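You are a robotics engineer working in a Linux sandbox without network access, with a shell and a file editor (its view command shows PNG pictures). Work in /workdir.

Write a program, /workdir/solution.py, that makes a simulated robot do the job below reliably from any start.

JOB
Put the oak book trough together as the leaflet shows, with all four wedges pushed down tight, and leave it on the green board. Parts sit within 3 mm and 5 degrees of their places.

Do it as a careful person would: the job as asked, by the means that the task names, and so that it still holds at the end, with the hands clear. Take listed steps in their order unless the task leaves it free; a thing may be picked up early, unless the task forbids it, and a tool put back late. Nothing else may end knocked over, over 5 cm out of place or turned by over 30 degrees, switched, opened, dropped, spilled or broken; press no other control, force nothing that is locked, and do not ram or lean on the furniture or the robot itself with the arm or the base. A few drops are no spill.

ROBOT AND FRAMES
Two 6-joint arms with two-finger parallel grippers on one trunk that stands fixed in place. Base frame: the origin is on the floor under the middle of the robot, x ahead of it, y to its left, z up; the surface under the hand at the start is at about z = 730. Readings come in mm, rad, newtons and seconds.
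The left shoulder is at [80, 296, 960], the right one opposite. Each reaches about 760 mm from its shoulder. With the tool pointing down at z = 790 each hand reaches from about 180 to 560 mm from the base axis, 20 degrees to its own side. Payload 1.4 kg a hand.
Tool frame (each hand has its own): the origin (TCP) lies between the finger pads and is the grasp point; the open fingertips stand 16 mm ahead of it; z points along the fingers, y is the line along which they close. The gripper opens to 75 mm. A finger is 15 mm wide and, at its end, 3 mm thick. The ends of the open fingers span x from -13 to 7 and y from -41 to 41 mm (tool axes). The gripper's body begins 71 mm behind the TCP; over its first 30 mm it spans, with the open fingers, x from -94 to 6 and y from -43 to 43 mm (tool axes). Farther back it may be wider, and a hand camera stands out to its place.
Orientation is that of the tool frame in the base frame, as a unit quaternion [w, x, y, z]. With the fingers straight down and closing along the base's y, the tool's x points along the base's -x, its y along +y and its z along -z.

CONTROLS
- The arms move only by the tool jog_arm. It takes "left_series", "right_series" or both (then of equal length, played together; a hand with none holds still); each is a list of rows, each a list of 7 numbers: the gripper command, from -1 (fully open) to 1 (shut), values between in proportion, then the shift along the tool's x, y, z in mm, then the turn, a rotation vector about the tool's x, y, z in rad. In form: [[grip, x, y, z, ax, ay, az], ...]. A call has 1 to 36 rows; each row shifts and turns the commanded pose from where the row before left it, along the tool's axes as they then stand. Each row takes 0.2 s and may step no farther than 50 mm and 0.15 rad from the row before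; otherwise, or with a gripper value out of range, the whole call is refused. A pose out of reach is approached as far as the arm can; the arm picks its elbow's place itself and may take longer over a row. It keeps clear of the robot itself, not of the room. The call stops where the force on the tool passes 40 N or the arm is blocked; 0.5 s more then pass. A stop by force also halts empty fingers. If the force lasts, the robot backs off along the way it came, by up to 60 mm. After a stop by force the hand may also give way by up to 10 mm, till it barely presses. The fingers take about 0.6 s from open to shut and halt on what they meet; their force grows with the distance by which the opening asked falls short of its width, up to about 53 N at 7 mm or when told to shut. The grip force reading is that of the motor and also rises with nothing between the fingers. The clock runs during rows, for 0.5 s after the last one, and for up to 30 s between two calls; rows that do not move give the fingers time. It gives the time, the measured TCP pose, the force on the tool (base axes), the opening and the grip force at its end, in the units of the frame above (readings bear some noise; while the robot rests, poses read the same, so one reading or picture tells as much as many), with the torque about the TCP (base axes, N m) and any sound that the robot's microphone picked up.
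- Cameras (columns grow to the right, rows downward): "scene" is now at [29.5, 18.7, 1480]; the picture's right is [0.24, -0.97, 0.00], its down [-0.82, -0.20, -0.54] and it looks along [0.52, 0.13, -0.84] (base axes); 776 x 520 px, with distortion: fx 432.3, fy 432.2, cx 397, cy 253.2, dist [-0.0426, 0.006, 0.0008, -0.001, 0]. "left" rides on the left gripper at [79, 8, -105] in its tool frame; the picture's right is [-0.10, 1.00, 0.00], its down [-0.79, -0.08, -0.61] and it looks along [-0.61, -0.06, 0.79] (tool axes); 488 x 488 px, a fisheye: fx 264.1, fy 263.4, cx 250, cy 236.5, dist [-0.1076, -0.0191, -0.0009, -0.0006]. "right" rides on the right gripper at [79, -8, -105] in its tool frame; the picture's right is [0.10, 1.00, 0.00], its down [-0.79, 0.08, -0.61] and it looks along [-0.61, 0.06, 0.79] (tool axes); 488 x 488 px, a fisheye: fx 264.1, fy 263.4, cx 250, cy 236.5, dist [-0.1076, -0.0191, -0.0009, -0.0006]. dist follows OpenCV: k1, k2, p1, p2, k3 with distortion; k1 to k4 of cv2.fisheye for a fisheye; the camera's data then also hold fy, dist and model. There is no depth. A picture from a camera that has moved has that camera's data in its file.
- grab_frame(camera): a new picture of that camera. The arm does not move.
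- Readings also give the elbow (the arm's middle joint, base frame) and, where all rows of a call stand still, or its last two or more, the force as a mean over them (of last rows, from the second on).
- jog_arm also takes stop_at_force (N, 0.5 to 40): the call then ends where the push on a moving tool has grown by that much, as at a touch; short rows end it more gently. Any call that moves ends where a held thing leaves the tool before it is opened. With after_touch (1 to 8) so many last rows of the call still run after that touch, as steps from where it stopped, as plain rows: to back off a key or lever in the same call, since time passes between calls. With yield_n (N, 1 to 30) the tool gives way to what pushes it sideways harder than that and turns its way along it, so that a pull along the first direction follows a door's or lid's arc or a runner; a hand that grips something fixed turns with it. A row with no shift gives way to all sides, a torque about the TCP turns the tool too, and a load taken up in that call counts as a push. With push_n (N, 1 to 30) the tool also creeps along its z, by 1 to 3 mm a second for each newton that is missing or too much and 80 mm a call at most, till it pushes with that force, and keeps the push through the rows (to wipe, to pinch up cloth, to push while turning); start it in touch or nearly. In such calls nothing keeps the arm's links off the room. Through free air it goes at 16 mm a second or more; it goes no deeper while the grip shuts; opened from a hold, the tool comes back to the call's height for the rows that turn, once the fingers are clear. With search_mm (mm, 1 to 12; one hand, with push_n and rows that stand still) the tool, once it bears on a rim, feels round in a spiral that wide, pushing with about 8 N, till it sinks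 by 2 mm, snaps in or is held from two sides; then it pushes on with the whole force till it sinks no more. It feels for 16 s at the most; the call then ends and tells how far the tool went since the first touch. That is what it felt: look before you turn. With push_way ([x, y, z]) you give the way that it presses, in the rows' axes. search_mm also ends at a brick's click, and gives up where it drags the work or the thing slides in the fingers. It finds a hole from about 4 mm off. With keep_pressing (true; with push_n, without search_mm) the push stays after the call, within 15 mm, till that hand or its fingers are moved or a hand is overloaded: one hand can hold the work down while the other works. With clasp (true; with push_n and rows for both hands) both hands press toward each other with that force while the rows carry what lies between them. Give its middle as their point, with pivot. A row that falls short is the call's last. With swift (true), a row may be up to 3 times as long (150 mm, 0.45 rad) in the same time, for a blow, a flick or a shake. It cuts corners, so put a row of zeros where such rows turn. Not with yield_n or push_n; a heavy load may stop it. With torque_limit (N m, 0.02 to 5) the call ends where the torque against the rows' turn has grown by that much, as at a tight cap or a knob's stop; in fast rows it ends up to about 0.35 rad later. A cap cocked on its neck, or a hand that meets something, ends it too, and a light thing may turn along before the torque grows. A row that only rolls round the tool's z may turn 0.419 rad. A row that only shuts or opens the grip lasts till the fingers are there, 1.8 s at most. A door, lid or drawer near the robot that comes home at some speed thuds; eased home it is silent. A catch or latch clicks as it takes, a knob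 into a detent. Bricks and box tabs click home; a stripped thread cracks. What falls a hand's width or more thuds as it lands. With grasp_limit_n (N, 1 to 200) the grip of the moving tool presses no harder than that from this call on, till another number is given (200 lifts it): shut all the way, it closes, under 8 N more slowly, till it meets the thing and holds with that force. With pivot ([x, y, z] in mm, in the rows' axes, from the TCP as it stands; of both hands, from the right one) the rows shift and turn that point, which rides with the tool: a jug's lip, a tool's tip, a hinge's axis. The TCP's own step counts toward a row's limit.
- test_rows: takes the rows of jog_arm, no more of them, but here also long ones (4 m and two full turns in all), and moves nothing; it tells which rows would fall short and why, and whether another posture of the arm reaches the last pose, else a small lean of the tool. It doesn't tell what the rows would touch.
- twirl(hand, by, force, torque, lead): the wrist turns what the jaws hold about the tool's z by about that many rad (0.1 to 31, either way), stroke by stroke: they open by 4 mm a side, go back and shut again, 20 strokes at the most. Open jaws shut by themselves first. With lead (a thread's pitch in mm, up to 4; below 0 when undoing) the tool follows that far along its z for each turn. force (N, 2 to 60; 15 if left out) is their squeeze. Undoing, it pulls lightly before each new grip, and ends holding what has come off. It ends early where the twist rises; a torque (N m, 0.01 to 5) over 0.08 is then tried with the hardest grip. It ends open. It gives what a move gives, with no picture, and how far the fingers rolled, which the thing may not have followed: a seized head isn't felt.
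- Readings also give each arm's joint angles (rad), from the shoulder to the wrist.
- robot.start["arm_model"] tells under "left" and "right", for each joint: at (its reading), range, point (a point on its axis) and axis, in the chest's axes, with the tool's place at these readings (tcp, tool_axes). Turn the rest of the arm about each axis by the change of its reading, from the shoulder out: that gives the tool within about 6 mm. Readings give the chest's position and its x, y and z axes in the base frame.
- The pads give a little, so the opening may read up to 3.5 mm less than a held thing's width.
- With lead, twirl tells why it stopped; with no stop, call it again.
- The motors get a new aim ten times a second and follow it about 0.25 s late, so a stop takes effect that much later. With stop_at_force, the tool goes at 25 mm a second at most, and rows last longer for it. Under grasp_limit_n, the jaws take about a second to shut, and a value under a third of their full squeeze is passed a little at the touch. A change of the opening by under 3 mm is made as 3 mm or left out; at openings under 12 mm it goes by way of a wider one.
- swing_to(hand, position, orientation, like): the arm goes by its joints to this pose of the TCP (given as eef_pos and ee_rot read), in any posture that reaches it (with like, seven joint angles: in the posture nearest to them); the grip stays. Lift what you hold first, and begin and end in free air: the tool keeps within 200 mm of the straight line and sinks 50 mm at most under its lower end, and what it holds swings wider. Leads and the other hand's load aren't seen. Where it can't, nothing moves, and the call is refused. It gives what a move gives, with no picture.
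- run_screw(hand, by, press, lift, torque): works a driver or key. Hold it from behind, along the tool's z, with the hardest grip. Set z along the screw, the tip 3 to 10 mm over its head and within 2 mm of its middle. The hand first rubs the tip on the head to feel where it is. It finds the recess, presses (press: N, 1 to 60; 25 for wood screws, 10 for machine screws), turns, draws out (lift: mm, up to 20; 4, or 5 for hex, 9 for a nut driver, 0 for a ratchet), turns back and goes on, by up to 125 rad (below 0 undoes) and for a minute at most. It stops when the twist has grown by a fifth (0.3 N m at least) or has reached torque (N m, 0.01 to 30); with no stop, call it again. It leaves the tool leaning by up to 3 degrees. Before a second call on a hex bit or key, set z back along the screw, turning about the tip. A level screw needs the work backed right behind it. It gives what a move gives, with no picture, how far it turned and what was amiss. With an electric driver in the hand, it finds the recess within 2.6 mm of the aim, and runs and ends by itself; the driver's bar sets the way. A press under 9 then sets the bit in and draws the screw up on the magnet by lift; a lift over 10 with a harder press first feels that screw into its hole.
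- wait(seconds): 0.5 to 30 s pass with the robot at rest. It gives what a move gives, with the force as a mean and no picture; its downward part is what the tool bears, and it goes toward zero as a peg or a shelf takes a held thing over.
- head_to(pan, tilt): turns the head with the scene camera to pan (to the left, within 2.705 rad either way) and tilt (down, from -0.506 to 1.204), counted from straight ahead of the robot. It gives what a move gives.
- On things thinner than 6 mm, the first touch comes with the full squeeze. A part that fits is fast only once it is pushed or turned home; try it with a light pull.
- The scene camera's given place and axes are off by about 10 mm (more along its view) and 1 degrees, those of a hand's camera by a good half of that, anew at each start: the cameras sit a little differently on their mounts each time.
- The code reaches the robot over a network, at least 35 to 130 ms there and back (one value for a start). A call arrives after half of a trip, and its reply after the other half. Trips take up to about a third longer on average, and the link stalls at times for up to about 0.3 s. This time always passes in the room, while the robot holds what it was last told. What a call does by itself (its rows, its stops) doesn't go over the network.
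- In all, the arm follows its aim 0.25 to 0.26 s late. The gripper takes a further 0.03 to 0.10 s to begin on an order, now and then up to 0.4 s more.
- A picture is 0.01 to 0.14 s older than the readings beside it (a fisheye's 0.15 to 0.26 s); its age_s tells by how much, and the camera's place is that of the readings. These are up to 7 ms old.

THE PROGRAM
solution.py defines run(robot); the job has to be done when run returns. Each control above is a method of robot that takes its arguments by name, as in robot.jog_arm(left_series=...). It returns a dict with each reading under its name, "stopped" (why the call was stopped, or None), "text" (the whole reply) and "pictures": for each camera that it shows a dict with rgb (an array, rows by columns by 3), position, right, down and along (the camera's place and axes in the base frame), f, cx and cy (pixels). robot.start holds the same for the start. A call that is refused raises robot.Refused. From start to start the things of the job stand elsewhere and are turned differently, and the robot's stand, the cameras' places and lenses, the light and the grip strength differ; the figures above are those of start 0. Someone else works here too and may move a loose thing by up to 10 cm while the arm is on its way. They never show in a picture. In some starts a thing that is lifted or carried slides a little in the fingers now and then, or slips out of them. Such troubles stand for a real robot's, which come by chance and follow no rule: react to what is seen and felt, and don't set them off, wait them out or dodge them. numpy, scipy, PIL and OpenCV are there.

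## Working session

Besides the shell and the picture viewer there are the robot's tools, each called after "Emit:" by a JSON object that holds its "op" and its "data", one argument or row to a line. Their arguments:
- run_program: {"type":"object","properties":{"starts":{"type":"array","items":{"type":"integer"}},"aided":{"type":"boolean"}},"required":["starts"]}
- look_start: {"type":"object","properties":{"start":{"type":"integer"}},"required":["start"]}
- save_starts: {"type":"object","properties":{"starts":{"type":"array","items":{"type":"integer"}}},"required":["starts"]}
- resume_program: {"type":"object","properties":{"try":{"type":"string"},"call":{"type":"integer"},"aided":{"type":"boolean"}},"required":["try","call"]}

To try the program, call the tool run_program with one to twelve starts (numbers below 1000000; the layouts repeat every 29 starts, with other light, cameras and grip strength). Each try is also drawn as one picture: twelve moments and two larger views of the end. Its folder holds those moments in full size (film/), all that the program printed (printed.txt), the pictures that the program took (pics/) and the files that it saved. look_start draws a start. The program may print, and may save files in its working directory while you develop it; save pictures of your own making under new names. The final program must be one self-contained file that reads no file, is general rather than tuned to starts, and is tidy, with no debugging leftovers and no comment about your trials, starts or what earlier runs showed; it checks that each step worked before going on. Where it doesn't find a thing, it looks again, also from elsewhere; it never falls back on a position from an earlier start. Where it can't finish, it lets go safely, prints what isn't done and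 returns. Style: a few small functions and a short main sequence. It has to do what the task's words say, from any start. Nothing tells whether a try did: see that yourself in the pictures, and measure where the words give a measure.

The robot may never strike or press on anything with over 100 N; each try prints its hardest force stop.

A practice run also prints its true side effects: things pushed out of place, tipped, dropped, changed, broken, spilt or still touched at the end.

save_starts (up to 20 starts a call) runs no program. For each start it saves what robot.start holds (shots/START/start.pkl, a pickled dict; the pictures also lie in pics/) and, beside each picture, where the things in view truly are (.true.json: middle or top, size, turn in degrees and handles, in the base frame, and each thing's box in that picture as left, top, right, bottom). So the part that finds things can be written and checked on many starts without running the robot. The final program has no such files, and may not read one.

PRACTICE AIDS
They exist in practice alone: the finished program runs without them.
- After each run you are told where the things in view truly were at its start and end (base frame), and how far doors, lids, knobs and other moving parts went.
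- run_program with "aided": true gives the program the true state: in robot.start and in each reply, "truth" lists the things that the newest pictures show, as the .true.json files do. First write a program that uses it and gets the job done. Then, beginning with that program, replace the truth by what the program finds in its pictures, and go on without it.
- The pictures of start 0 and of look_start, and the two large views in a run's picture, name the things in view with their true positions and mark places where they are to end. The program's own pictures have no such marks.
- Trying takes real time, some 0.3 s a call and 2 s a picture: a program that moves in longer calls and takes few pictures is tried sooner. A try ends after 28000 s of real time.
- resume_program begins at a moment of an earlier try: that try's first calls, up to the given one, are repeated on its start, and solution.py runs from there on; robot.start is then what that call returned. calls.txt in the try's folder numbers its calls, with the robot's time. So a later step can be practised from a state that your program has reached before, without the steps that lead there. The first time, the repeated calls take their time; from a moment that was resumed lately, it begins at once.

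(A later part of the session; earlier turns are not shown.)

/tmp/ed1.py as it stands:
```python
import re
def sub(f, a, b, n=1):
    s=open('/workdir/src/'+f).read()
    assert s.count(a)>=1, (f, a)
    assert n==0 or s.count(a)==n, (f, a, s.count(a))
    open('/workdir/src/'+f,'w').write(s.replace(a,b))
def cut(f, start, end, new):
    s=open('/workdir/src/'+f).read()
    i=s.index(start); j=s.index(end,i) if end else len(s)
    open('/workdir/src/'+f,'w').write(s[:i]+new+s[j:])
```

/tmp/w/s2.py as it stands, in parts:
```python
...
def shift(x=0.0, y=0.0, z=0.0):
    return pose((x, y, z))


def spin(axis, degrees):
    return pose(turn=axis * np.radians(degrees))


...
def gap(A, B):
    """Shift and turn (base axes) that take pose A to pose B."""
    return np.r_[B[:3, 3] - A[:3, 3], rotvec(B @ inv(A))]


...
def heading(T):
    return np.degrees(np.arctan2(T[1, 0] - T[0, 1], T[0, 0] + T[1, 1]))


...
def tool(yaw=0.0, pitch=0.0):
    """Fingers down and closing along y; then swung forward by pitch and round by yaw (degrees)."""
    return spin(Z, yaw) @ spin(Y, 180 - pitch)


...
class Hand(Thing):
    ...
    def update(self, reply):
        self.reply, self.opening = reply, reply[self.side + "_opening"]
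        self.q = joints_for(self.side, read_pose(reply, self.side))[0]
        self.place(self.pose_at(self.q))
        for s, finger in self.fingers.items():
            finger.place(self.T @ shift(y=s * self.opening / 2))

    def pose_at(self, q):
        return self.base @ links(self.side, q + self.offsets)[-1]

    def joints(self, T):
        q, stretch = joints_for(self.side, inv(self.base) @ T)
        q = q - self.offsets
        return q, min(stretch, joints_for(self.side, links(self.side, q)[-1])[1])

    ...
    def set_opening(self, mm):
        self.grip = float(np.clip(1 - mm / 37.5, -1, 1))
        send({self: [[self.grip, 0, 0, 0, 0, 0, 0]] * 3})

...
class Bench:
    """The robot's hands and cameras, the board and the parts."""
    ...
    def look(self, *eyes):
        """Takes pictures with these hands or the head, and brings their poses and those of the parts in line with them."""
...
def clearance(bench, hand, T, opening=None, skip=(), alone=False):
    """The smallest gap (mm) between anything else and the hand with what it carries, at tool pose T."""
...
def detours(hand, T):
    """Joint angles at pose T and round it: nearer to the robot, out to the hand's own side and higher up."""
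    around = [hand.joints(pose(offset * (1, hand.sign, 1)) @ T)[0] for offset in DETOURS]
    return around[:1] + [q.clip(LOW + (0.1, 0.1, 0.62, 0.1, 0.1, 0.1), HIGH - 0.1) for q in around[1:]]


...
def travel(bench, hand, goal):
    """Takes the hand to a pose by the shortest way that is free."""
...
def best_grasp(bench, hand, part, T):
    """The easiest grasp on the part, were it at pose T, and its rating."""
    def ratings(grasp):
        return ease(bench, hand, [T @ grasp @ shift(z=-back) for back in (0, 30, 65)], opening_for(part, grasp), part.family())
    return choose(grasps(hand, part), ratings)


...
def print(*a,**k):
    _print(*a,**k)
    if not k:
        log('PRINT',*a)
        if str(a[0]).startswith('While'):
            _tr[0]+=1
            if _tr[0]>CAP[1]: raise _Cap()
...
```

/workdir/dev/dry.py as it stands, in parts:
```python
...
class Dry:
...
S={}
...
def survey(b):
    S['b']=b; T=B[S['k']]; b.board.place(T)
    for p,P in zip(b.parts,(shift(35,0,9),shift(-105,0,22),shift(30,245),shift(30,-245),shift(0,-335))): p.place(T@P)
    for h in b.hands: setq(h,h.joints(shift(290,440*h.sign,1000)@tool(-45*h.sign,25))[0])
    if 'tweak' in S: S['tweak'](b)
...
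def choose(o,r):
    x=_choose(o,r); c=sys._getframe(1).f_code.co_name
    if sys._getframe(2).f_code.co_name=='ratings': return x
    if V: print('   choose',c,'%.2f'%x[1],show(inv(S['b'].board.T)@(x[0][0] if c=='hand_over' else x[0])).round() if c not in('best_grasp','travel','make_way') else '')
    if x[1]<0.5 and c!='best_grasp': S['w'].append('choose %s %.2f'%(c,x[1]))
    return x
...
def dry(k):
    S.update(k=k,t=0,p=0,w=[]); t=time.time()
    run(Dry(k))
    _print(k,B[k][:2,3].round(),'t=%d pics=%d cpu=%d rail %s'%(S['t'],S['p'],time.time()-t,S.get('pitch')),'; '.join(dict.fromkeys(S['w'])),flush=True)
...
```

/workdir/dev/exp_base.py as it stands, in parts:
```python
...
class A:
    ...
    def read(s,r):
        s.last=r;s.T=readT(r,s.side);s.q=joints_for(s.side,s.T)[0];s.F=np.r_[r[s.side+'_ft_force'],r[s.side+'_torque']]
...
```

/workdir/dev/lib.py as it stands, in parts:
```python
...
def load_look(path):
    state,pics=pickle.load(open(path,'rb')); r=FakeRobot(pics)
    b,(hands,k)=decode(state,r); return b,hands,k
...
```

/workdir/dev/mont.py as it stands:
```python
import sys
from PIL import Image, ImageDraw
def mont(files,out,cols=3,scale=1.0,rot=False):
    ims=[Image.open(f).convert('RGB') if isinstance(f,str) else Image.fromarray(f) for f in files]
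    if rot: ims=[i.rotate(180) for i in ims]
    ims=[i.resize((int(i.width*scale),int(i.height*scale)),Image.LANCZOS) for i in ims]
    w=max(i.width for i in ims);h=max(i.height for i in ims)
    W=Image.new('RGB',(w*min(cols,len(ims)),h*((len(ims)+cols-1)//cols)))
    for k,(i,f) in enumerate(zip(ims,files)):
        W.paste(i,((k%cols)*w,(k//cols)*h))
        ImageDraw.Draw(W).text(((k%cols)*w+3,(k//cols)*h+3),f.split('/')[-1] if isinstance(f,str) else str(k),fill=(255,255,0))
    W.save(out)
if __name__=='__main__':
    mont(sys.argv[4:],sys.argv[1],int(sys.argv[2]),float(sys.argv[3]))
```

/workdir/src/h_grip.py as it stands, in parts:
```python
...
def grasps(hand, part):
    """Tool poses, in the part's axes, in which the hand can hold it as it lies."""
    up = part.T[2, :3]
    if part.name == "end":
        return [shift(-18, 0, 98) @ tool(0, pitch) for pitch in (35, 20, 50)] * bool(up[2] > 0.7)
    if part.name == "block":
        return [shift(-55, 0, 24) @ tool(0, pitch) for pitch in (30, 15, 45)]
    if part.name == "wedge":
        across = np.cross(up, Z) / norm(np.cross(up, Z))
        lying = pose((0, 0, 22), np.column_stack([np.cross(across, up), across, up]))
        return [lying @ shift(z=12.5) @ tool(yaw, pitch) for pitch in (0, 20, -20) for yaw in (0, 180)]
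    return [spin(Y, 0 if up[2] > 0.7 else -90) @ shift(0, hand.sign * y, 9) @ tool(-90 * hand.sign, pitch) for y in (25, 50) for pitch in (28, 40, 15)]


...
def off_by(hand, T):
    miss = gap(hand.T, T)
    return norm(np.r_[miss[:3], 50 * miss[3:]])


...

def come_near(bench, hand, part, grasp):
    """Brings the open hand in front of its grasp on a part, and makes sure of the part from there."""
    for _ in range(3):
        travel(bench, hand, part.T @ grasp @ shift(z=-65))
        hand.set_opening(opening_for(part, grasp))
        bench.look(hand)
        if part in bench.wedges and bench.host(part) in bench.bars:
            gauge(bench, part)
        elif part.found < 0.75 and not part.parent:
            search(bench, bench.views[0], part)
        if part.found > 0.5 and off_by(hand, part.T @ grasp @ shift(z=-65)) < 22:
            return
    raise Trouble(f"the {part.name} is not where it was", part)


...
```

```bash
cd /workdir; cut -c1-200 runs/031_start52/log.txt | head -60; echo; cut -c1-170 runs/031_start53/log.txt
```

```text
park left hand
park right hand
search shelf
    found True 0.98 [575.85 169.67 749.     0.     0.     0.6 ]
search rail
    found True 0.99 [435.21 167.58 762.     0.     0.     0.59]
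search end
    found True 0.96 [573.92 -76.04 740.     0.     0.     0.36]
search end
    found True 0.97 [568.22 414.85 740.     0.     0.     1.07]
search block
    found True 0.98 [ 544.54 -166.73  740.      0.      0.      0.48]
join shelf
  choose best_grasp [   0.    -50.      9.   -104.09  104.09   37.89] -1.79 (0.0s)
  choose best_grasp [  0.    25.     9.   104.09 104.09 -37.89] 0.73 (0.0s)
  choose best_grasp [  0.    25.     9.   104.09 104.09 -37.89] 0.73 (0.0s)
take left hand shelf
  look 0 t=24 (0.3s) 0.98 l[ 6.7 19.9 15.   1.8  0.8  0.8] s0.98/235 r1.00/147 e0.96/133 b0.79/14
  look 1 t=27 (0.3s) 0.99 l[ 1.3 -0.8  1.5  0.1 -0.  -0.3] s1.00/236 r0.98/139 e0.99/135 b0.79/14
  look 2 t=30 (0.2s) 0.98 l[-0.5 -0.2 -0.   0.1  0.1  0. ] s1.00/239 r0.99/138 e0.96/136 b0.93/14
PRINT While putting the shelf on: the shelf is not where it was
recover False
park left hand
park right hand
find_again
search shelf
    found True 0.86 [575.91 169.74 749.     0.     0.     0.67]
search end
    found False 0.00 [568.13 414.92 740.     0.     0.     0.93]
  choose viewpoints [ 418.83  366.92  930.      0.95 -170.      0.08] 0.40 (0.0s)
  look 3 t=45 (1.2s) 0.83 l[-1.7 -2.1 -1.9 -0.3 -0.7 -0.1] s0.71/113 r0.96/165 e0.94/101 e0.35/83 b0.83/29 w1.00/12
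search end
    found False 0.00 [581.4  396.52 740.     0.     0.     7.23]
park left hand
  choose viewpoints [ 424.89 -173.05  930.      0.95 -170.      0.08] -0.15 (0.0s)
  choose viewpoints [ 419.51  306.92  930.      0.95 -170.      0.08] 0.43 (0.0s)
  look 4 t=56 (0.5s) 0.88 l[ 1.   0.1  0.5 -0.   0.1 -0. ] s0.78/125 r0.97/190 e0.96/108 e0.43/44 b0.86/28 w1.00/15 w1.00/12
search end
    found False 0.00 [581.26 393.97 740.     0.     0.    13.05]
park left hand
  choose viewpoints [ 422.65   26.94  930.      0.95 -170.      0.08] -1.76 (0.0s)
PRINT While putting the shelf on: the end was not found
recover False
park left hand
park right hand
find_again
search shelf
    found True 0.85 [575.91 169.61 749.     0.     0.     0.67]
search end
    found True 0.73 [579.33 418.91 749.    89.72   8.31   8.31]
join shelf
  choose best_grasp [   0.    -50.      9.   -104.09  104.09   37.89] -1.79 (0.0s)
  choose best_grasp [  0.    25.     9.   111.63 111.63 -27.83] 1.00 (0.0s)
  choose best_grasp [  0.    25.     9.   111.63 111.63 -27.83] 1.00 (0.0s)
take left hand shelf
  look 5 t=74 (1.2s) 0.75 l[ 0.9  3.  -3.   0.2  0.9  0.3] s0.66/241 r1.00/136 e0.97/125 e0.39/160 b0.80/15
search shelf
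    found True 0.76 [ 655.7  -188.09  769.     -7.5    89.77    7.5 ]
PRINT While putting the shelf on: the left hand cannot reach its place
recover True

park left hand
park right hand
search shelf
    found True 1.00 [490.22 135.81 749.     0.     0.     2.  ]
search rail
    found True 0.99 [349.57 130.84 762.     0.     0.     1.91]
search end
    found True 0.95 [476.68 380.94 740.     0.     0.     2.37]
search end
    found True 0.95 [ 493.86 -109.76  740.      0.      0.      1.79]
search block
    found True 0.98 [ 466.61 -201.06  740.      0.      0.      1.85]
join shelf
  choose best_grasp [   0.    -25.      9.   -104.09  104.09   37.89] 0.72 (0.0s)
  choose best_grasp [   0.    -25.      9.   -104.09  104.09   37.89] 0.72 (0.0s)
take right hand shelf
  look 0 t=32 (0.3s) 0.95 r[ 7.1 -3.6 -5.  -0.9 -0.3 -0.4] s0.91/237 r0.98/135 e0.96/135
  look 1 t=36 (0.2s) 0.98 r[ 0.3 -0.5  0.  -0.  -0.   0.1] s0.98/234 r0.98/112 e0.98/145
  look 2 t=42 (0.2s) 0.97 r[ 0.8 -0.4 -0.1 -0.   0.   0. ] s0.97/213 r0.98/103 e0.97/120
lift right hand 25
  look 3 t=45 (0.3s) 0.96 r[ 1.8  1.  -1.1 -0.1  0.8  0.4] s0.98/210 r0.91/128 e0.98/92
  choose best_grasp [-18.   0.  98.   0. 145.   0.] 1.00 (0.0s)
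  choose best_grasp [-18.   0.  98.   0. 145.   0.] 1.00 (0.0s)
take left hand end
  look 4 t=50 (0.3s) 0.95 l[ 3.  11.7 -3.9  1.7  1.4  0.6] s0.99/130 r1.00/11 e0.89/187
  look 5 t=54 (0.2s) 0.98 l[ 0.5 -0.7  2.3  0.2  0.3  0.1] s0.98/135 e0.97/185
  look 6 t=58 (0.3s) 0.97 l[ 0.5  0.5  1.7 -0.   0.1  0. ] s0.99/135 e0.94/197
  look 7 t=59 (0.2s) 0.98 l[ 0.  -0.1  0.1  0.1 -0.  -0. ] s0.98/138 e0.97/198
bring_together shelf
  choose bring_together [432.73 353.5  740.     0.     0.     1.97] 0.58 (2.5s)
lift left hand 8
  look 8 t=65 (0.2s) 0.98 l[-0.4 -0.2 -0.9 -0.   0.1  0. ] s0.99/134 e0.95/175
  look 9 t=68 (0.3s) 0.98 l[-1.9  1.8 -3.5  0.  -0.3 -0.4] s0.98/161 r1.00/88 e0.97/175
  look 10 t=70 (0.2s) 0.98 l[ 0.1  1.1  1.2  0.  -0.1  0.1] s0.98/161 r1.00/89 e0.95/176
feed shelf (0, 0) (0, 164.0, 0) 
  look 11 t=72 (0.8s) 0.98 r[-0.4  0.8 -0.  -0.1 -0.2  0.2] l[ 0.5  0.4 -0.2  0.   0.   0.1] h[-0.1 -0.1  0.1 -0.  -0.  -0. ] s0.99/387 r0.97/193 e0.94/224
    misfit -3 [ -7.91 -16.86 -11.61  -0.62   0.73   0.42]
  look 12 t=82 (0.7s) 0.99 r[ 1.8 -1.4  0.3 -0.1 -0.  -0.2] l[ 0.1 -0.1 -0.1 -0.1 -0.  -0. ] h[-0.1 -0.   0.1  0.  -0.   0. ] s0.99/386 r0.99/158 e0.97/232 e1.00/15
    misfit -3 [ 2.19 -3.51  0.17 -0.01  0.19 -0.57]
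  look 13 t=84 (0.7s) 0.99 r[-0.3  0.2  0.   0.1 -0.   0. ] l[-0.1  0.  -0.   0.  -0.1 -0. ] h[-0.  -0.1  0.1  0.  -0.   0. ] s0.99/386 r1.00/155 e0.96/234 e1.00/17
    misfit -3 [-0.47 -2.09  0.15 -0.05  0.26 -0.36]
    push 2.0 moved [1.06 1.5  0.03] [-0.06 -2.09  0.22]
  look 14 t=95 (0.7s) 0.97 r[ 0.1 -0.5 -0.3  0.   0.1  0.1] l[ 0.3  0.3 -0.1  0.   0.1  0. ] h[-0.  -0.1  0.1 -0.   0.   0. ] s0.98/385 r0.94/155 e0.97/230 e1.00/15
    misfit 0 [-0.05  1.8   0.31  0.36 -0.09 -1.49]
    push 3.5 moved [-0.82  2.78  1.22] [  0.68 -10.54   0.29]
  look 15 t=103 (0.7s) 0.97 r[ 0.1 -0.1  0.1  0.  -0.1 -0.2] l[-0.2 -0.3  0.2  0.  -0.  -0. ] h[-0.  -0.1  0.1  0.   0.  -0. ] s0.98/368 r0.97/171 e0.96/239 e0.93/14
    misfit 0 [-0.38 15.18  0.35  1.85 -0.08 -1.11]
  FED shelf True
press_home shelf
    brace [-0.06  1.5   0.  ]
  look 16 t=105 (0.4s) 0.98 l[ 0.2  1.2 -0.   0.1  0.1  0.1] r[ 0.5 -0.1 -0.4 -0.1  0.1  0.1] s0.98/384 r0.99/171 e0.95/241
       tilt -0.5 s L23.5 [-0.5 -2.1]
    brace [-0.04  1.    0.  ]
  look 17 t=108 (0.5s) 0.97 l[ 0.1 -0.1 -0.   0.  -0.   0.1] r[ 0.3 -0.  -0.2 -0.  -0.1 -0.1] s0.97/393 r1.00/173 e0.93/238
       tilt -0.5 s L9.3 [ 0.3 -2.2]
    brace [-0.04  1.    0.  ]
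  look 18 t=110 (0.4s) 0.97 l[-0.3  0.3 -0.1  0.  -0.1 -0.1] r[ 0.1 -0.2  0.   0.   0.  -0. ] s0.98/403 r0.98/178 e0.93/231
       tilt -0.1 s L0.1 [-0.6  1.5]
  look 19 t=112 (0.4s) 0.97 l[-0.   0.1  0.4 -0.   0.  -0.1] r[-0.   0.3 -0.6 -0.1  0.1 -0. ] s0.98/401 r0.98/177 e0.92/221
       tilt -0.0 s L0.1 [-0.7  1.7]
release right hand
  look 20 t=117 (0.3s) 0.98 r[-0.9  1.7  1.4  0.2 -0.1  0.2] s1.00/230 r0.99/158 e0.94/93
       tilt 1.5 s L1.2 [-0.6 -4.2]
checkpoint 1 t= 116.8
fasten left hand shelf
supply_wedge left hand shelf
draw_wedge
  choose best_grasp [-55.   0.  24.   0. 150.   0.] 1.00 (0.0s)
  choose best_grasp [-55.   0.  24.   0. 150.   0.] 1.00 (0.0s)
take right hand block
  look 21 t=126 (0.3s) 0.98 r[0.8 3.3 1.5 0.2 0.1 0.3] s1.00/45 r0.95/58 e0.99/95 b1.00/105 w1.00/45 w1.00/15 w0.93/14 w0.67/12
       tilt 1.6 s L1.2 [ 0.2 -4.4]
  look 22 t=130 (0.3s) 0.95 r[-1.  -0.3  1.  -0.1 -0.  -0. ] s0.91/33 r0.96/23 e0.96/76 b0.99/114 w0.89/56 w0.75/32 w0.91/23 w1.00/20
  look 23 t=134 (0.2s) 0.95 r[-0.7 -0.2  0.3 -0.  -0.  -0.1] s1.00/16 e0.93/67 b1.00/120 w0.91/64 w0.62/32 w1.00/23 w0.95/19
  choose draw_wedge [ 451.3  -186.18  740.      0.      0.      1.97] 1.00 (0.1s)
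move_block
put_down right hand
lift right hand 8
  look 24 t=137 (0.2s) 0.95 r[-0.6  0.1  0.   0.   0.1  0.1] s1.00/18 e0.98/88 b1.00/106 w0.83/66 w0.81/31 w1.00/23 w0.90/20
  look 25 t=139 (0.3s) 0.95 r[ 1.8 -0.1  0.  -0.   0.1  0.1] s0.97/40 r0.95/39 e1.00/45 b0.99/108 w0.80/66 w0.88/32 w1.00/23 w0.95/20
  look 26 t=142 (0.3s) 0.94 r[ 0.7 -0.5  0.3  0.2 -0.2 -0.3] s1.00/33 r0.94/35 e0.98/44 b0.99/108 w0.80/64 w0.84/32 w0.91/23 w1.00/19
release right hand
  look 27 t=147 (0.3s) 0.97 r[ 1.  -0.7 -0.2 -0.1  0.1 -0. ] s0.95/44 r0.97/62 e0.98/86 b0.99/111 w0.96/51 w0.83/18 w0.93/14
       tilt 1.5 s L1.1 [-0.1 -5.8]
take right hand wedge
  look 28 t=155 (0.3s) 0.97 r[-0.7  4.6  0.8 -0.6  0.3  0.8] s0.98/52 r0.97/72 e0.95/161 b0.98/134 w1.00/21 w1.00/25 w1.00/27 w1.00/26
       tilt 1.6 s L1.1 [-1.4 -6.1]
  look 29 t=158 (0.3s) 0.96 r[-1.1 -0.2 -0.  -0.  -0.1  0. ] s0.98/48 r0.99/69 e0.92/160 b0.97/146 w0.96/26 w1.00/31 w1.00/32 w1.00/31
  look 30 t=161 (0.3s) 0.95 r[-0.  -0.2  0.2 -0.  -0.1 -0. ] s1.00/46 r1.00/74 e0.96/159 b0.94/163 w0.85/26 w1.00/35 w1.00/36 w1.00/36
lift right hand 40
  look 31 t=165 (0.3s) 0.98 r[-0.8  0.4 -0.8  0.  -0.2 -0.1] s0.95/62 r0.99/89 e0.98/182 b1.00/128 w0.89/27 w1.00/24 w1.00/26 w1.00/29
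lay_by shelf
  choose lay_by [449.09 314.04 740.     0.     0.    11.97] 1.00 (0.1s)
put_down left hand
lift left hand 8
  look 32 t=167 (0.2s) 0.98 l[-0.9  1.4 -1.8 -0.3  0.2  0.3] s1.00/224 r1.00/100 e0.94/174 e1.00/31
  look 33 t=169 (0.3s) 0.99 l[-0.4  2.   0.8  0.1  0.  -0. ] s1.00/224 r1.00/94 e0.95/172
  look 34 t=172 (0.2s) 0.99 l[ 1.1  0.3  1.6  0.2 -0.4 -0. ] s1.00/221 r1.00/90 e0.95/168
  look 35 t=175 (0.3s) 0.98 l[ 0.4  0.8  0.5  0.   0.  -0. ] s1.00/222 r0.91/93 e0.95/170
release left hand
  look 36 t=180 (0.3s) 0.99 l[-1.5  0.1 -2.  -0.1  0.  -0. ] s1.00/226 r1.00/109 e0.98/177
       tilt 4.4 s L0.8 [ 1.3 -8.1]
hand_over right hand left hand
  choose hand_over  0.99 (0.0s)
  choose make_way  1.00 (0.0s)
  look 37 t=184 (0.3s) 0.96 r[-0.9  1.   0.3 -0.1  0.4  0.2] s0.98/142 r0.96/164 e0.82/39 e1.00/127 b0.80/25 w0.88/26
take left hand wedge
  look 38 t=191 (0.3s) 0.94 l[-3.4  7.5  1.9  1.2  0.7 -0.1] r0.96/73 e0.93/196 b0.80/54 w0.96/53
       tilt 4.5 s L0.8 [ 0.1 -8.1]
  look 39 t=194 (0.3s) 0.96 l[ 0.2  0.6 -0.8  0.   0.1  0. ] r1.00/55 e0.96/235 b0.88/58 w0.96/69
  look 40 t=199 (0.2s) 0.97 l[-0.3 -0.2  0.1 -0.  -0.1  0. ] r1.00/39 e0.97/261 b1.00/52 w0.92/79
release right hand
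  look 41 t=205 (0.7s) 0.82 r[ 0.1  0.6 -0.2 -0.   0.5 -0.1] s0.38/16 r0.68/81 e0.92/157 b0.74/46 w0.80/30 w1.00/17
       tilt 4.5 s L0.8 [ 0.1 -8.1]
start_wedge left hand shelf
  choose make_way  1.00 (0.0s)
  look 42 t=216 (0.3s) 0.94 l[ 4.4  1.9 -0.3 -0.3 -0.5  0.3] s1.00/51 r0.96/98 e0.96/228 e0.73/49 b0.95/22 w1.00/66
       tilt 4.0 s L1.2 [  0.9 -10.8]
feed wedge [0. 0.] (0, 0, 0) 
  look 43 t=218 (0.2s) 0.96 l[ 0.3 -0.1  0.  -0.1  0.  -0.1] s1.00/58 r0.94/100 e0.96/246 e0.65/20 b0.95/22 w1.00/66
       tilt 4.0 s L1.5 [  2.  -10.6]
    misfit -3 [-1.48  4.78  3.28  0.21  0.39 -0.1 ]
  look 44 t=224 (0.3s) 0.93 l[-0.4 -0.7  0.4 -0.1  0.1 -0.1] s0.98/63 r0.94/95 e0.96/258 e0.53/15 b0.95/20 w0.76/66
       tilt 4.0 s L1.6 [  3.1 -10.7]
    misfit -3 [ 1.06 -0.99 -1.66 -0.09  0.81  0.02]
  look 45 t=231 (0.3s) 0.94 l[ 0.1  0.6  0.1  0.1 -0.1  0.1] s1.00/59 r0.93/97 e0.97/256 e0.88/17 b0.81/21 w0.82/66
       tilt 4.0 s L1.8 [  4.  -10.7]
    misfit -3 [ 0.65  0.15 -1.77  0.01  1.41  0.89]
  look 46 t=237 (0.2s) 0.93 l[-0.1 -0.4 -0.3 -0.1 -0.   0.1] s0.98/61 r0.90/99 e0.96/255 e0.76/17 b0.90/20 w0.77/66
       tilt 3.9 s L1.7 [  3.6 -11. ]
    misfit -3 [ 0.1  -0.09 -1.67 -0.04  1.1   0.2 ]
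    push 2.0 moved [ 0.53  1.51 -2.54] 
  look 47 t=245 (0.2s) 0.93 l[ 0.   0.1 -0.1  0.1 -0.1  0. ] s1.00/61 r0.94/87 e0.94/255 e1.00/11 b0.94/17 w0.82/57
       tilt 4.0 s L1.7 [  2.1 -10.6]
    misfit 0 [ 0.11  1.06 -5.85  0.39  0.8  -0.3 ]
  FED wedge True
drive left hand shelf
    brace [-0.16  0.78 -1.5 ]
    push 9.1 moved [-0.09 -0.2  -2.43] 
  look 48 t=254 (0.2s) 0.94 l[ 0.8  0.8  0.4 -0.2  0.3  0.1] s1.00/58 r0.91/69 e0.97/267 w0.86/36
       tilt 5.6 s L1.1 [ 0.7 -3.1] ws+1 -0.4
    push 14.1 moved [ 0.2  -0.97 -0.76] 
  look 49 t=257 (0.2s) 0.94 l[-0.   0.5 -0.2  0.1  0.1  0.1] s1.00/58 r0.92/72 e0.96/266 w0.83/36
       tilt 5.8 s L0.9 [ 0.1 -2.2] ws+1 -1.5
release left hand
  look 50 t=262 (0.2s) 0.91 l[ 1.4 -1.1 -0.4  0.1 -0.3 -0.3] s1.00/52 r0.90/83 e0.90/235 e0.77/13 b0.87/15 w0.87/39
       tilt 5.7 s L0.9 [ 0.6 -2.6] ws+1 -1.3
checkpoint 2 t= 261.7
join rail
  choose best_grasp [   0.    -25.      9.   -111.63  111.63   27.83] 1.00 (0.0s)
  choose best_grasp [   0.    -25.      9.   -111.63  111.63   27.83] 1.00 (0.0s)
take right hand rail
  look 51 t=273 (0.2s) 0.97 r[-0.5 -3.  -2.1  0.4 -0.2 -0.1] s0.96/170 r0.99/240 e0.85/59
       tilt 5.9 s L0.9 [ 0.5 -2.2] ws+1 -1.3
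  look 52 t=276 (0.2s) 0.98 r[ 1.8 -0.9  0.2 -0.2  0.2 -0.1] s0.97/179 r0.97/217 e0.98/52
  look 53 t=281 (0.2s) 0.99 r[-0.1 -0.1  0.1  0.   0.1  0. ] s1.00/167 r0.99/194 e1.00/53
lift right hand 25
  look 54 t=285 (0.2s) 0.99 r[ 0.6  0.2  0.  -0.1  0.1  0. ] s0.98/183 r0.99/177 e0.99/74
  choose best_grasp [-18.   0.  98.   0. 145.   0.] 1.00 (0.0s)
take left hand end
  look 55 t=292 (0.2s) 0.97 l[-3.7 -1.5 -1.1 -0.1 -0.1  0. ] s0.99/208 r0.99/160 e0.97/152 w0.91/23
       tilt 6.4 s L0.6 [-0.7  1. ] ws+1 -1.2
  look 56 t=295 (0.2s) 0.97 l[ 0.5  0.5 -0.1 -0.1  0.1  0.2] s0.99/223 r1.00/140 e0.91/178 w1.00/26
  look 57 t=299 (0.2s) 0.98 l[ 0.1 -0.8 -0.4  0.  -0.1 -0.1] s1.00/215 r1.00/103 e0.93/191 w1.00/29
bring_together rail
  choose bring_together [393.95 172.06 740.     0.     0.    -8.03] 0.88 (1.6s)
  choose make_way  1.00 (0.1s)
lift left hand 8
  look 58 t=308 (0.2s) 0.97 l[-0.6  0.3 -1.1  0.   0.3  0.1] s1.00/214 e0.90/171 w0.97/29
  look 59 t=311 (0.3s) 0.97 l[-1.2  1.8 -0.3 -0.1 -0.3 -0.5] s1.00/214 e0.94/176 e0.97/138 b0.91/33 w0.97/29 w0.94/18
  look 60 t=314 (0.2s) 0.97 l[ 1.4  0.6  1.4  0.2 -0.2  0.2] s1.00/214 e0.93/175 e0.99/138 b0.90/31 w0.97/29 w0.90/20
feed rail (0, 0) (0, 164.0, 0) 
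  look 61 t=320 (0.7s) 0.94 r[-0.9  0.4  0.3  0.2  0.2 -0.3] l[-0.3 -0.3 -0.7 -0.  -0.2  0.1] h[ 0.1  0.1 -0.1  0.   0.   0. ] s0.99/346 r0.88/316 e0.95/211 e0.94/355 b0.
       tilt 6.4 s L-0.0 [-2.6  0.7] ws+1 -0.8
    misfit -3 [  0.22 -14.02   1.18   0.03  -0.3   -0.42]
  look 62 t=328 (0.7s) 0.94 r[-0.1  0.3 -0.2  0.   0.1  0.1] l[ 0.1  0.1  0.1 -0.  -0.  -0. ] h[ 0.1  0.  -0.1  0.   0.   0. ] s0.99/356 r0.89/326 e0.96/213 e0.96/298 b0.
       tilt 6.4 s L-0.0 [-2.5  0.7] ws+1 -0.8
    misfit -3 [-0.29 -2.55  0.2   0.28  0.15 -0.52]
    push 2.0 moved [-0.1   0.89  0.61] [-0.11 -1.38 -0.  ]
CAP
```

View /workdir/runs/031_start52/film.png

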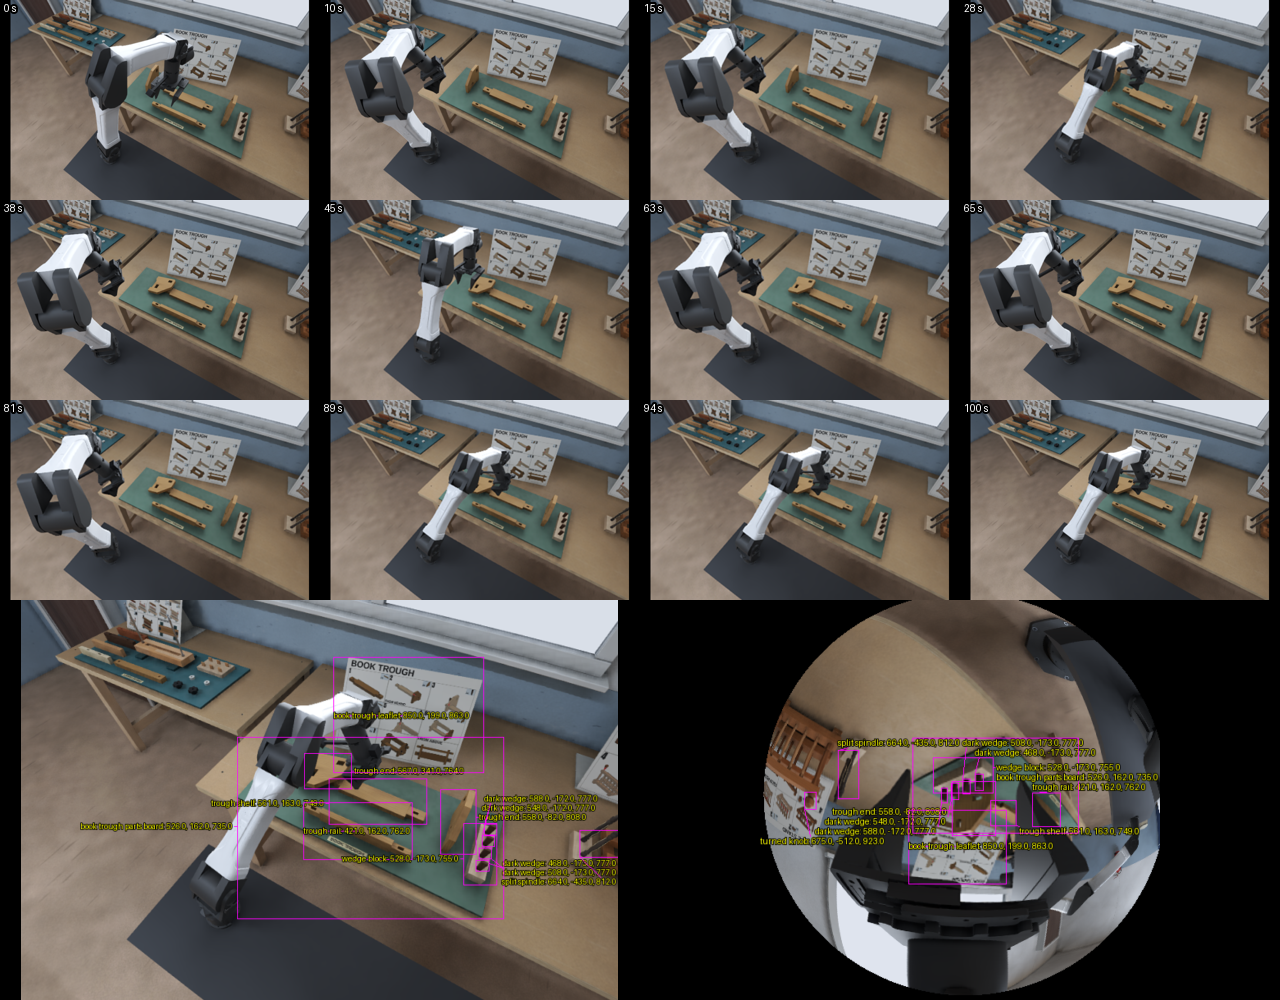

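```bash
cd /workdir; grep -v "spindle\|knob\|top rail" runs/031_start52/truth.txt | tail -8; head -24 runs/031_start52/calls.txt; cat > /tmp/a.py <<'EOF'
exec(open('/workdir/dev/lib.py').read())
for n in range(3):
    b,eyes,_=load_look('/workdir/runs/031_start52/k%03d.pkl'%n); h=b.left
    g=best_grasp(b,h,b.shelf,b.shelf.T)[0]
    G=shift(0,25,9)@tool(-90,28)
    goal=b.shelf.T@G@shift(z=-65)
    print(n,'before',gap(h.T,goal)*[1,1,1,57,57,57],'clear',clearance(b,h,h.T),clearance(b,h,goal),'reach',h.joints(goal)[1], h.q, h.offsets, h.bias)
    b.look(*eyes); goal=b.shelf.T@G@shift(z=-65)
    print('  after',gap(h.T,goal)*[1,1,1,57,57,57],clearance(b,h,h.T),[round(clearance(b,h,h.T@shift(z=-k)),1) for k in (10,20,30,40)])
EOF
python3 /tmp/a.py; grep "^left" runs/031_start52/joints.txt | cut -d' ' -f2-17 | head -24
```

```text
0 10.3 dark wedge [ 548. -172.  777.] [17.0, 8.0, 64.0] -90.0
0 10.3 dark wedge [ 588. -172.  777.] [17.0, 8.0, 64.0] -90.0
0 10.3 wedge block [ 528. -173.  755.] [44.0, 170.0, 30.0] -90.0
0 10.3 book trough parts board [526. 162. 735.] [760.0, 330.0, 10.0] -90.0
0 23.6 trough end [565. 409. 808.] [18.0, 140.0, 135.0] -89.0
0 23.6 book trough leaflet [850. 199. 863.] [420.0, 193.0, 265.0] -78.0
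1 26.6 trough end [565. 398. 808.] [18.0, 140.0, 135.0] -89.0
3 38.4 trough end [567. 341. 764.] [18.0, 140.0, 135.0] -90.0
1 1.2 s jog_arm
2 5.9 s jog_arm
3 7.3 s jog_arm
4 10.3 s jog_arm
5 10.4 s grab_frame
6 15.4 s grab_frame
7 16.4 s grab_frame
8 22.4 s jog_arm
9 23.6 s jog_arm
10 23.6 s grab_frame
11 25.5 s jog_arm
12 26.6 s jog_arm
13 26.7 s grab_frame
14 28.4 s jog_arm
15 29.6 s jog_arm
16 29.7 s grab_frame
17 31.1 s jog_arm
18 33.1 s jog_arm
19 37.2 s jog_arm
20 38.4 s jog_arm
21 38.5 s grab_frame
22 45.2 s jog_arm
23 45.2 s grab_frame
24 52.3 s jog_arm
0 before [ -7.84 -14.26  -9.01  10.67   2.17  -0.2 ] clear 18.898541034505797 39.978131110586105 reach 0.16870763508665854 [-0.03  1.02  0.87  1.16  0.95 -1.56] [ 0.01  0.04 -0.01  0.   -0.03  0.  ] [ 0.01  0.03 -0.   -0.   -0.03  0.   10.48  3.54  0.74 -0.02  0.01 -0.01]
  after [-14.1  -34.79 -23.97   8.83   1.42  -0.96] 0.3021960804429682 [np.float64(-5.4), np.float64(2.6), np.float64(10.6), np.float64(18.6)]
1 before [-10.55 -13.52 -19.46   8.47   3.89   0.69] clear 21.890780857751963 39.978131110586105 reach 0.2575728313314185 [ 0.02  0.95  1.03  1.02  0.95 -1.54] [-0.    0.02 -0.02  0.06 -0.01 -0.  ] [-0.    0.01  0.03  0.02 -0.02 -0.01 24.62  9.05 -0.37 -0.01 -0.01  0.  ]
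  after [-11.77 -12.54 -20.96   8.4    3.88   1.04] 22.813540637085566 [np.float64(16.9), np.float64(10.9), np.float64(8.9), np.float64(16.9)]
2 before [-12.57 -13.02 -20.85   8.48   3.96   1.02] clear 22.281936650994396 39.97813111058622 reach 0.2724652052580634 [ 0.02  0.95  1.03  1.02  0.95 -1.54] [ 0.    0.02 -0.02  0.07 -0.01 -0.01] [-0.    0.01  0.03  0.03 -0.02 -0.01 27.05  9.76 -0.38 -0.01 -0.01  0.  ]
  after [-11.98 -12.72 -20.81   8.37   3.91   1.  ] 22.554290855648276 [np.float64(16.6), np.float64(10.7), np.float64(8.8), np.float64(16.8)]
0.0 0.29746 0.25198 1.54501 1.3421 1.56946 0.29146 0.29746 0.25198 1.54501 1.3421 1.56946 0.29146 0.4 -0.2 -0.6
1.2 0.29746 0.25676 1.45476 1.42757 1.56946 0.29146 0.29763 0.25412 1.44941 1.42101 1.56968 0.28964 1.5 0.2 1.8
5.9 -0.65904 -0.04584 1.77956 1.34917 1.13818 -1.43154 -0.65441 -0.04658 1.78112 1.35103 1.14728 -1.42313 -0.7 -2.8 -0.1
7.3 -0.65904 -0.04584 1.77956 1.34917 1.13818 -1.43154 -0.65471 -0.04631 1.78086 1.35115 1.14726 -1.42346 -0.7 -1.9 -0.8
10.3 -0.65904 -0.04584 1.77956 1.34917 1.13818 -1.43154 -0.65502 -0.04604 1.7806 1.35128 1.14724 -1.42379 -0.3 -1.8 -1.4
22.4 -0.02675 1.04896 0.89669 1.15447 0.92373 -1.57437 -0.02556 1.02681 0.86789 1.16518 0.94399 -1.56391 4.4 0.6 6.4
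23.6 -0.02675 1.04896 0.89669 1.15447 0.92373 -1.57437 -0.02501 1.02462 0.87173 1.1621 0.94576 -1.56447 3.3 -0.2 5.5
25.5 0.00428 1.00674 1.04801 1.01656 0.89155 -1.55034 0.01919 0.95108 1.03 1.02154 0.95141 -1.54575 -7.9 -1.4 8.9
26.6 0.00428 1.00674 1.04801 1.01656 0.89155 -1.55034 0.01951 0.94852 1.03464 1.01661 0.95305 -1.54168 -9.1 -1.8 7.7
28.4 0.00191 0.99904 1.06937 1.00016 0.89037 -1.54555 0.01846 0.95313 1.02682 1.02056 0.95291 -1.54295 1.2 -1.5 11.2
29.6 0.00191 0.99904 1.06937 1.00016 0.89037 -1.54555 0.01804 0.95136 1.03022 1.0175 0.95157 -1.5428 2.0 -1.3 10.7
31.1 0.00191 0.99904 1.06937 1.00016 0.89037 -1.54555 0.01804 0.95136 1.03022 1.0175 0.95157 -1.5428 2.6 -1.4 9.9
33.1 -0.03012 0.93343 0.93407 1.16669 0.94922 -1.60236 -0.02804 0.94063 0.91717 1.17459 0.95419 -1.6012 6.8 0.3 1.1
37.2 -0.68344 -0.15823 1.87225 1.31165 1.16096 -1.45231 -0.67723 -0.16524 1.87701 1.3102 1.15645 -1.45566 -0.4 -2.1 0.3
38.4 -0.68344 -0.15823 1.87225 1.31165 1.16096 -1.45231 -0.67723 -0.16524 1.87701 1.3102 1.15645 -1.45566 -1.0 -1.2 -0.6
45.2 -0.1399 0.59596 1.2875 1.3695 1.61035 -0.1188 -0.13714 0.60137 1.28011 1.36686 1.60331 -0.12939 1.6 0.4 -0.1
52.3 -0.68522 -0.13699 1.83647 1.33903 1.16837 -1.45195 -0.67992 -0.14241 1.84003 1.34162 1.17474 -1.44314 -0.7 -0.8 -0.3
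56.4 0.00488 0.60331 1.27404 1.3901 1.5893 0.02541 0.00882 0.60746 1.27166 1.38674 1.58306 0.0196 -0.7 0.1 -0.5
62.9 -0.68455 -0.14285 1.84686 1.33247 1.16826 -1.45087 -0.68126 -0.14672 1.84888 1.33622 1.17563 -1.44623 -2.6 -1.6 -1.2
64.1 -0.68455 -0.14285 1.84686 1.33247 1.16826 -1.45087 -0.67818 -0.13223 1.84898 1.33587 1.17221 -1.44852 0.7 0.9 -0.9
65.3 -0.68455 -0.14285 1.84686 1.33247 1.16826 -1.45087 -0.67818 -0.13219 1.84855 1.33626 1.17221 -1.44852 -0.5 0.9 -0.6
72.7 0.09126 0.98851 1.01444 1.03335 1.1052 -1.445 0.09856 0.97393 1.03737 1.03087 1.11171 -1.43881 -3.4 -0.9 0.0
73.8 0.09126 0.98851 1.01444 1.03335 1.1052 -1.445 0.09833 0.97444 1.03642 1.03143 1.11169 -1.43906 -3.6 -0.7 0.1
80.5 -0.67873 -0.16865 1.88393 1.30436 1.16691 -1.4503 -0.67397 -0.17474 1.89102 1.29946 1.16487 -1.46185 -0.8 -0.7 0.0
```

```bash
cd /workdir; cat > /tmp/a.py <<'EOF'
import sys; sys.argv=['x','1','2']; __name__='x'
exec(open('/workdir/dev/dry.py').read())
for k in (23,26,17,11,8,3,0):
    S.update(k=k,t=0,p=0,w=[]); b=Bench(Dry(k)); survey(b)
    print(k,b.board.at,heading(b.board.T).round())
    for part in (b.shelf,):
      for h in b.hands:
        o=''
        for y in (25,0,50,-25):
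            for pitch in (15,28,40):
                g=shift(0,h.sign*y,9)@tool(-90*h.sign,pitch); P=[part.T@g@shift(z=-k) for k in (0,30,65)]
                o+=' %d/%d:%.2f,%d'%(y,pitch,min(h.joints(T)[1] for T in P),clearance(b,h,P[-1],75,[part],True))
        print('   ',h.side,o)
EOF
python3 /tmp/a.py
```

```text
23 [526. 162. 740.] 0.0
    left  25/15:0.12,69 25/28:0.18,39 25/40:0.20,18 0/15:0.09,75 0/28:0.18,64 0/40:0.22,43 50/15:0.14,44 50/28:0.18,14 50/40:0.17,-6 -25/15:0.05,75 -25/28:0.16,69 -25/40:0.23,63
    right  25/15:-1.03,3 25/28:-0.70,39 25/40:-0.43,17 0/15:-1.18,-10 0/28:-0.84,30 0/40:-0.55,42 50/15:-0.88,18 50/28:-0.57,14 50/40:-0.32,-7 -25/15:-1.35,-21 -25/28:-0.98,15 -25/40:-0.68,54
26 [526. 117. 740.] 1.0
    left  25/15:0.06,70 25/28:0.18,39 25/40:0.25,18 0/15:0.01,75 0/28:0.16,64 0/40:0.25,43 50/15:0.11,45 50/28:0.20,14 50/40:0.24,-6 -25/15:-0.05,75 -25/28:0.12,69 -25/40:0.24,63
    right  25/15:-0.78,29 25/28:-0.49,39 25/40:-0.26,18 0/15:-0.92,15 0/28:-0.61,55 0/40:-0.36,43 50/15:-0.65,44 50/28:-0.39,14 50/40:-0.17,-6 -25/15:-1.06,0 -25/28:-0.74,41 -25/40:-0.47,63
17 [527. 102. 740.] 1.0
    left  25/15:0.03,70 25/28:0.17,39 25/40:0.24,18 0/15:-0.03,75 0/28:0.13,64 0/40:0.24,43 50/15:0.08,45 50/28:0.19,14 50/40:0.24,-6 -25/15:-0.09,75 -25/28:0.09,69 -25/40:0.21,63
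    right  25/15:-0.71,37 25/28:-0.43,39 25/40:-0.21,18 0/15:-0.84,23 0/28:-0.54,63 0/40:-0.30,43 50/15:-0.58,45 50/28:-0.33,14 50/40:-0.13,-6 -25/15:-0.98,8 -25/28:-0.66,49 -25/40:-0.41,63
11 [530. 100. 740.] 0.0
    left  25/15:-0.01,70 25/28:0.12,39 25/40:0.20,18 0/15:-0.06,75 0/28:0.10,64 0/40:0.19,43 50/15:0.04,45 50/28:0.14,14 50/40:0.19,-6 -25/15:-0.12,75 -25/28:0.06,69 -25/40:0.17,63
    right  25/15:-0.71,38 25/28:-0.43,39 25/40:-0.20,17 0/15:-0.84,23 0/28:-0.54,64 0/40:-0.30,42 50/15:-0.58,44 50/28:-0.33,14 50/40:-0.12,-7 -25/15:-0.99,9 -25/28:-0.67,50 -25/40:-0.41,63
8 [532.  78. 740.] 0.0
    left  25/15:-0.07,70 25/28:0.08,39 25/40:0.18,18 0/15:-0.13,75 0/28:0.05,64 0/40:0.16,43 50/15:-0.01,45 50/28:0.11,14 50/40:0.18,-6 -25/15:-0.20,75 -25/28:-0.01,69 -25/40:0.13,63
    right  25/15:-0.61,50 25/28:-0.35,38 25/40:-0.14,17 0/15:-0.74,35 0/28:-0.46,63 0/40:-0.23,42 50/15:-0.50,43 50/28:-0.26,13 50/40:-0.06,-7 -25/15:-0.87,20 -25/28:-0.57,61 -25/40:-0.33,63
3 [432.  81. 740.] 0.0
    left  25/15:0.60,70 25/28:0.75,39 25/40:0.73,18 0/15:0.54,75 0/28:0.71,64 0/40:0.80,43 50/15:0.65,45 50/28:0.75,14 50/40:0.65,-6 -25/15:0.47,75 -25/28:0.66,69 -25/40:0.78,63
    right  25/15:0.03,69 25/28:0.29,38 25/40:0.50,17 0/15:-0.09,75 0/28:0.19,63 0/40:0.41,42 50/15:0.15,44 50/28:0.39,13 50/40:0.58,-7 -25/15:-0.23,61 -25/28:0.07,69 -25/40:0.31,63
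0 [432. 170. 740.] 2.0
    left  25/15:0.69,70 25/28:0.61,39 25/40:0.49,18 0/15:0.69,75 0/28:0.68,64 0/40:0.57,43 50/15:0.67,45 50/28:0.54,14 50/40:0.41,-6 -25/15:0.68,75 -25/28:0.75,69 -25/40:0.65,63
    right  25/15:-0.47,50 25/28:-0.15,39 25/40:0.11,17 0/15:-0.63,42 0/28:-0.29,64 0/40:-0.01,42 50/15:-0.33,44 50/28:-0.03,14 50/40:0.21,-7 -25/15:-0.79,33 -25/28:-0.43,61 -25/40:-0.14,63
```

```bash
cd /workdir; cat > /tmp/ed6.py <<'EOF'
exec(open('/tmp/ed1.py').read())
f='h_grip.py'
sub(f,'''    return [spin(Y, 0 if up[2] > 0.7 else -90) @ shift(0, hand.sign * y, 9) @ tool(-90 * hand.sign, pitch) for y in (25, 50) for pitch in (28, 40, 15)]
''','''    places = {"left": (0, -25), "right": (-25, -50)}[hand.side]
    return [spin(Y, 0 if up[2] > 0.7 else -90) @ shift(0, y, 9) @ tool(-90 * hand.sign, pitch) for y in places for pitch in (28, 40, 15)]
''')
cut(f,'def come_near(','        hand.set_opening(opening_for','''def come_near(bench, hand, part, grasp):
    """Brings the open hand in front of its grasp on a part, and makes sure of the part from there.

    From afar a hand arrives a good way off, most of all the first time, so it first stops where it has room for that."""
    front, room = grasp @ shift(z=-65), 40 if hand.hold is None else 14
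    first, _ = choose(detours(hand, part.T @ front), lambda q: [clearance(bench, hand, hand.pose_at(q)) / room])
    for k in range(4):
        travel(bench, hand, part.T @ front if k else hand.pose_at(first))
''')
sub(f,"off_by(hand, part.T @ grasp @ shift(z=-65)) < 22","off_by(hand, part.T @ front) < 22")
EOF
python3 /tmp/ed6.py; sed -i "s/if c not in('best_grasp','travel','make_way') else ''/if c not in('best_grasp','travel','make_way','come_near') else (S['b'].left.pose_at(x[0])[2,3] if 0 else '')/" dev/dry.py; (python3 dev/dry.py 23 26 0 > /tmp/a1.txt & python3 dev/dry.py 8 11 5 > /tmp/a2.txt; wait); cat /tmp/a1.txt /tmp/a2.txt; python3 dev/dry.py 3 | grep "come_near" 
```

```text
23 [526. 162.] t=834 pics=191 cpu=25 rail 40 choose bring_together 0.03
26 [526. 117.] t=859 pics=200 cpu=23 rail 28 choose bring_together 0.43
0 [432. 170.] t=787 pics=189 cpu=22 rail 28 
8 [532.  78.] t=864 pics=198 cpu=23 rail 28 
11 [530. 100.] t=866 pics=200 cpu=24 rail 28 choose bring_together 0.43
5 [437. -40.] t=800 pics=188 cpu=15 rail 28 
   choose come_near 0.97 
  join/fetch/take/take/come_near/travel              r n=23 reach 0.21 gap 20.1 [467.  25. 815.]
   choose come_near 1.00 
  join/fetch/take/take/come_near/travel              l n=14 reach 0.25 gap 54.7 [407. 326. 921.]
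  join/fetch/take/take/come_near/travel              l n=2 reach 0.78 gap 32.7 [407. 326. 891.]
   choose come_near 1.00 
  draw_wedge/fetch/take/take/come_near/travel        r n=23 reach 0.35 gap 19.2 [ 344. -254.  820.]
   choose come_near 1.00 
  draw_wedge/take/take/come_near/travel              r n=24 reach 0.56 gap 24.3 [ 365. -303.  833.]
   choose come_near 1.00 
  hand_over/take/take/come_near/travel               l n=15 reach 0.65 gap 29.1 [392. -82. 922.]
   choose come_near 1.00 
  join/fetch/take/take/come_near/travel              r n=34 reach 0.63 gap 27.0 [327.  25. 828.]
   choose come_near 1.00 
  join/fetch/take/take/come_near/travel              l n=21 reach 0.34 gap 24.8 [407. 224. 891.]
   choose come_near 1.00 
  draw_wedge/take/take/come_near/travel              r n=34 reach 0.64 gap 17.7 [ 405. -309.  833.]
   choose come_near 1.00 
  hand_over/take/take/come_near/travel               l n=15 reach 0.65 gap 25.5 [392. -82. 922.]
   choose come_near 1.00 
  join/fetch/take/take/come_near/travel              r n=19 reach 0.64 gap 20.8 [ 407. -164.  891.]
   choose come_near 1.00 
  join/fetch/take/take/come_near/travel              l n=24 reach 0.53 gap 23.3 [317. 144. 891.]
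   choose come_near 1.00 
  draw_wedge/take/take/come_near/travel              r n=27 reach 0.29 gap 20.1 [ 444. -318.  857.]
   choose come_near 1.00 
  draw_wedge/take/take/come_near/travel              r n=10 reach 0.31 gap 16.5 [ 483. -324.  857.]
   choose come_near 1.00 
  take/take/come_near/travel                         l n=23 reach 0.31 gap 24.7 [351. 238. 852.]
   choose come_near 1.00 
  take/take/come_near/travel                         l n=7 reach 0.34 gap 23.3 [417. 238. 921.]
```

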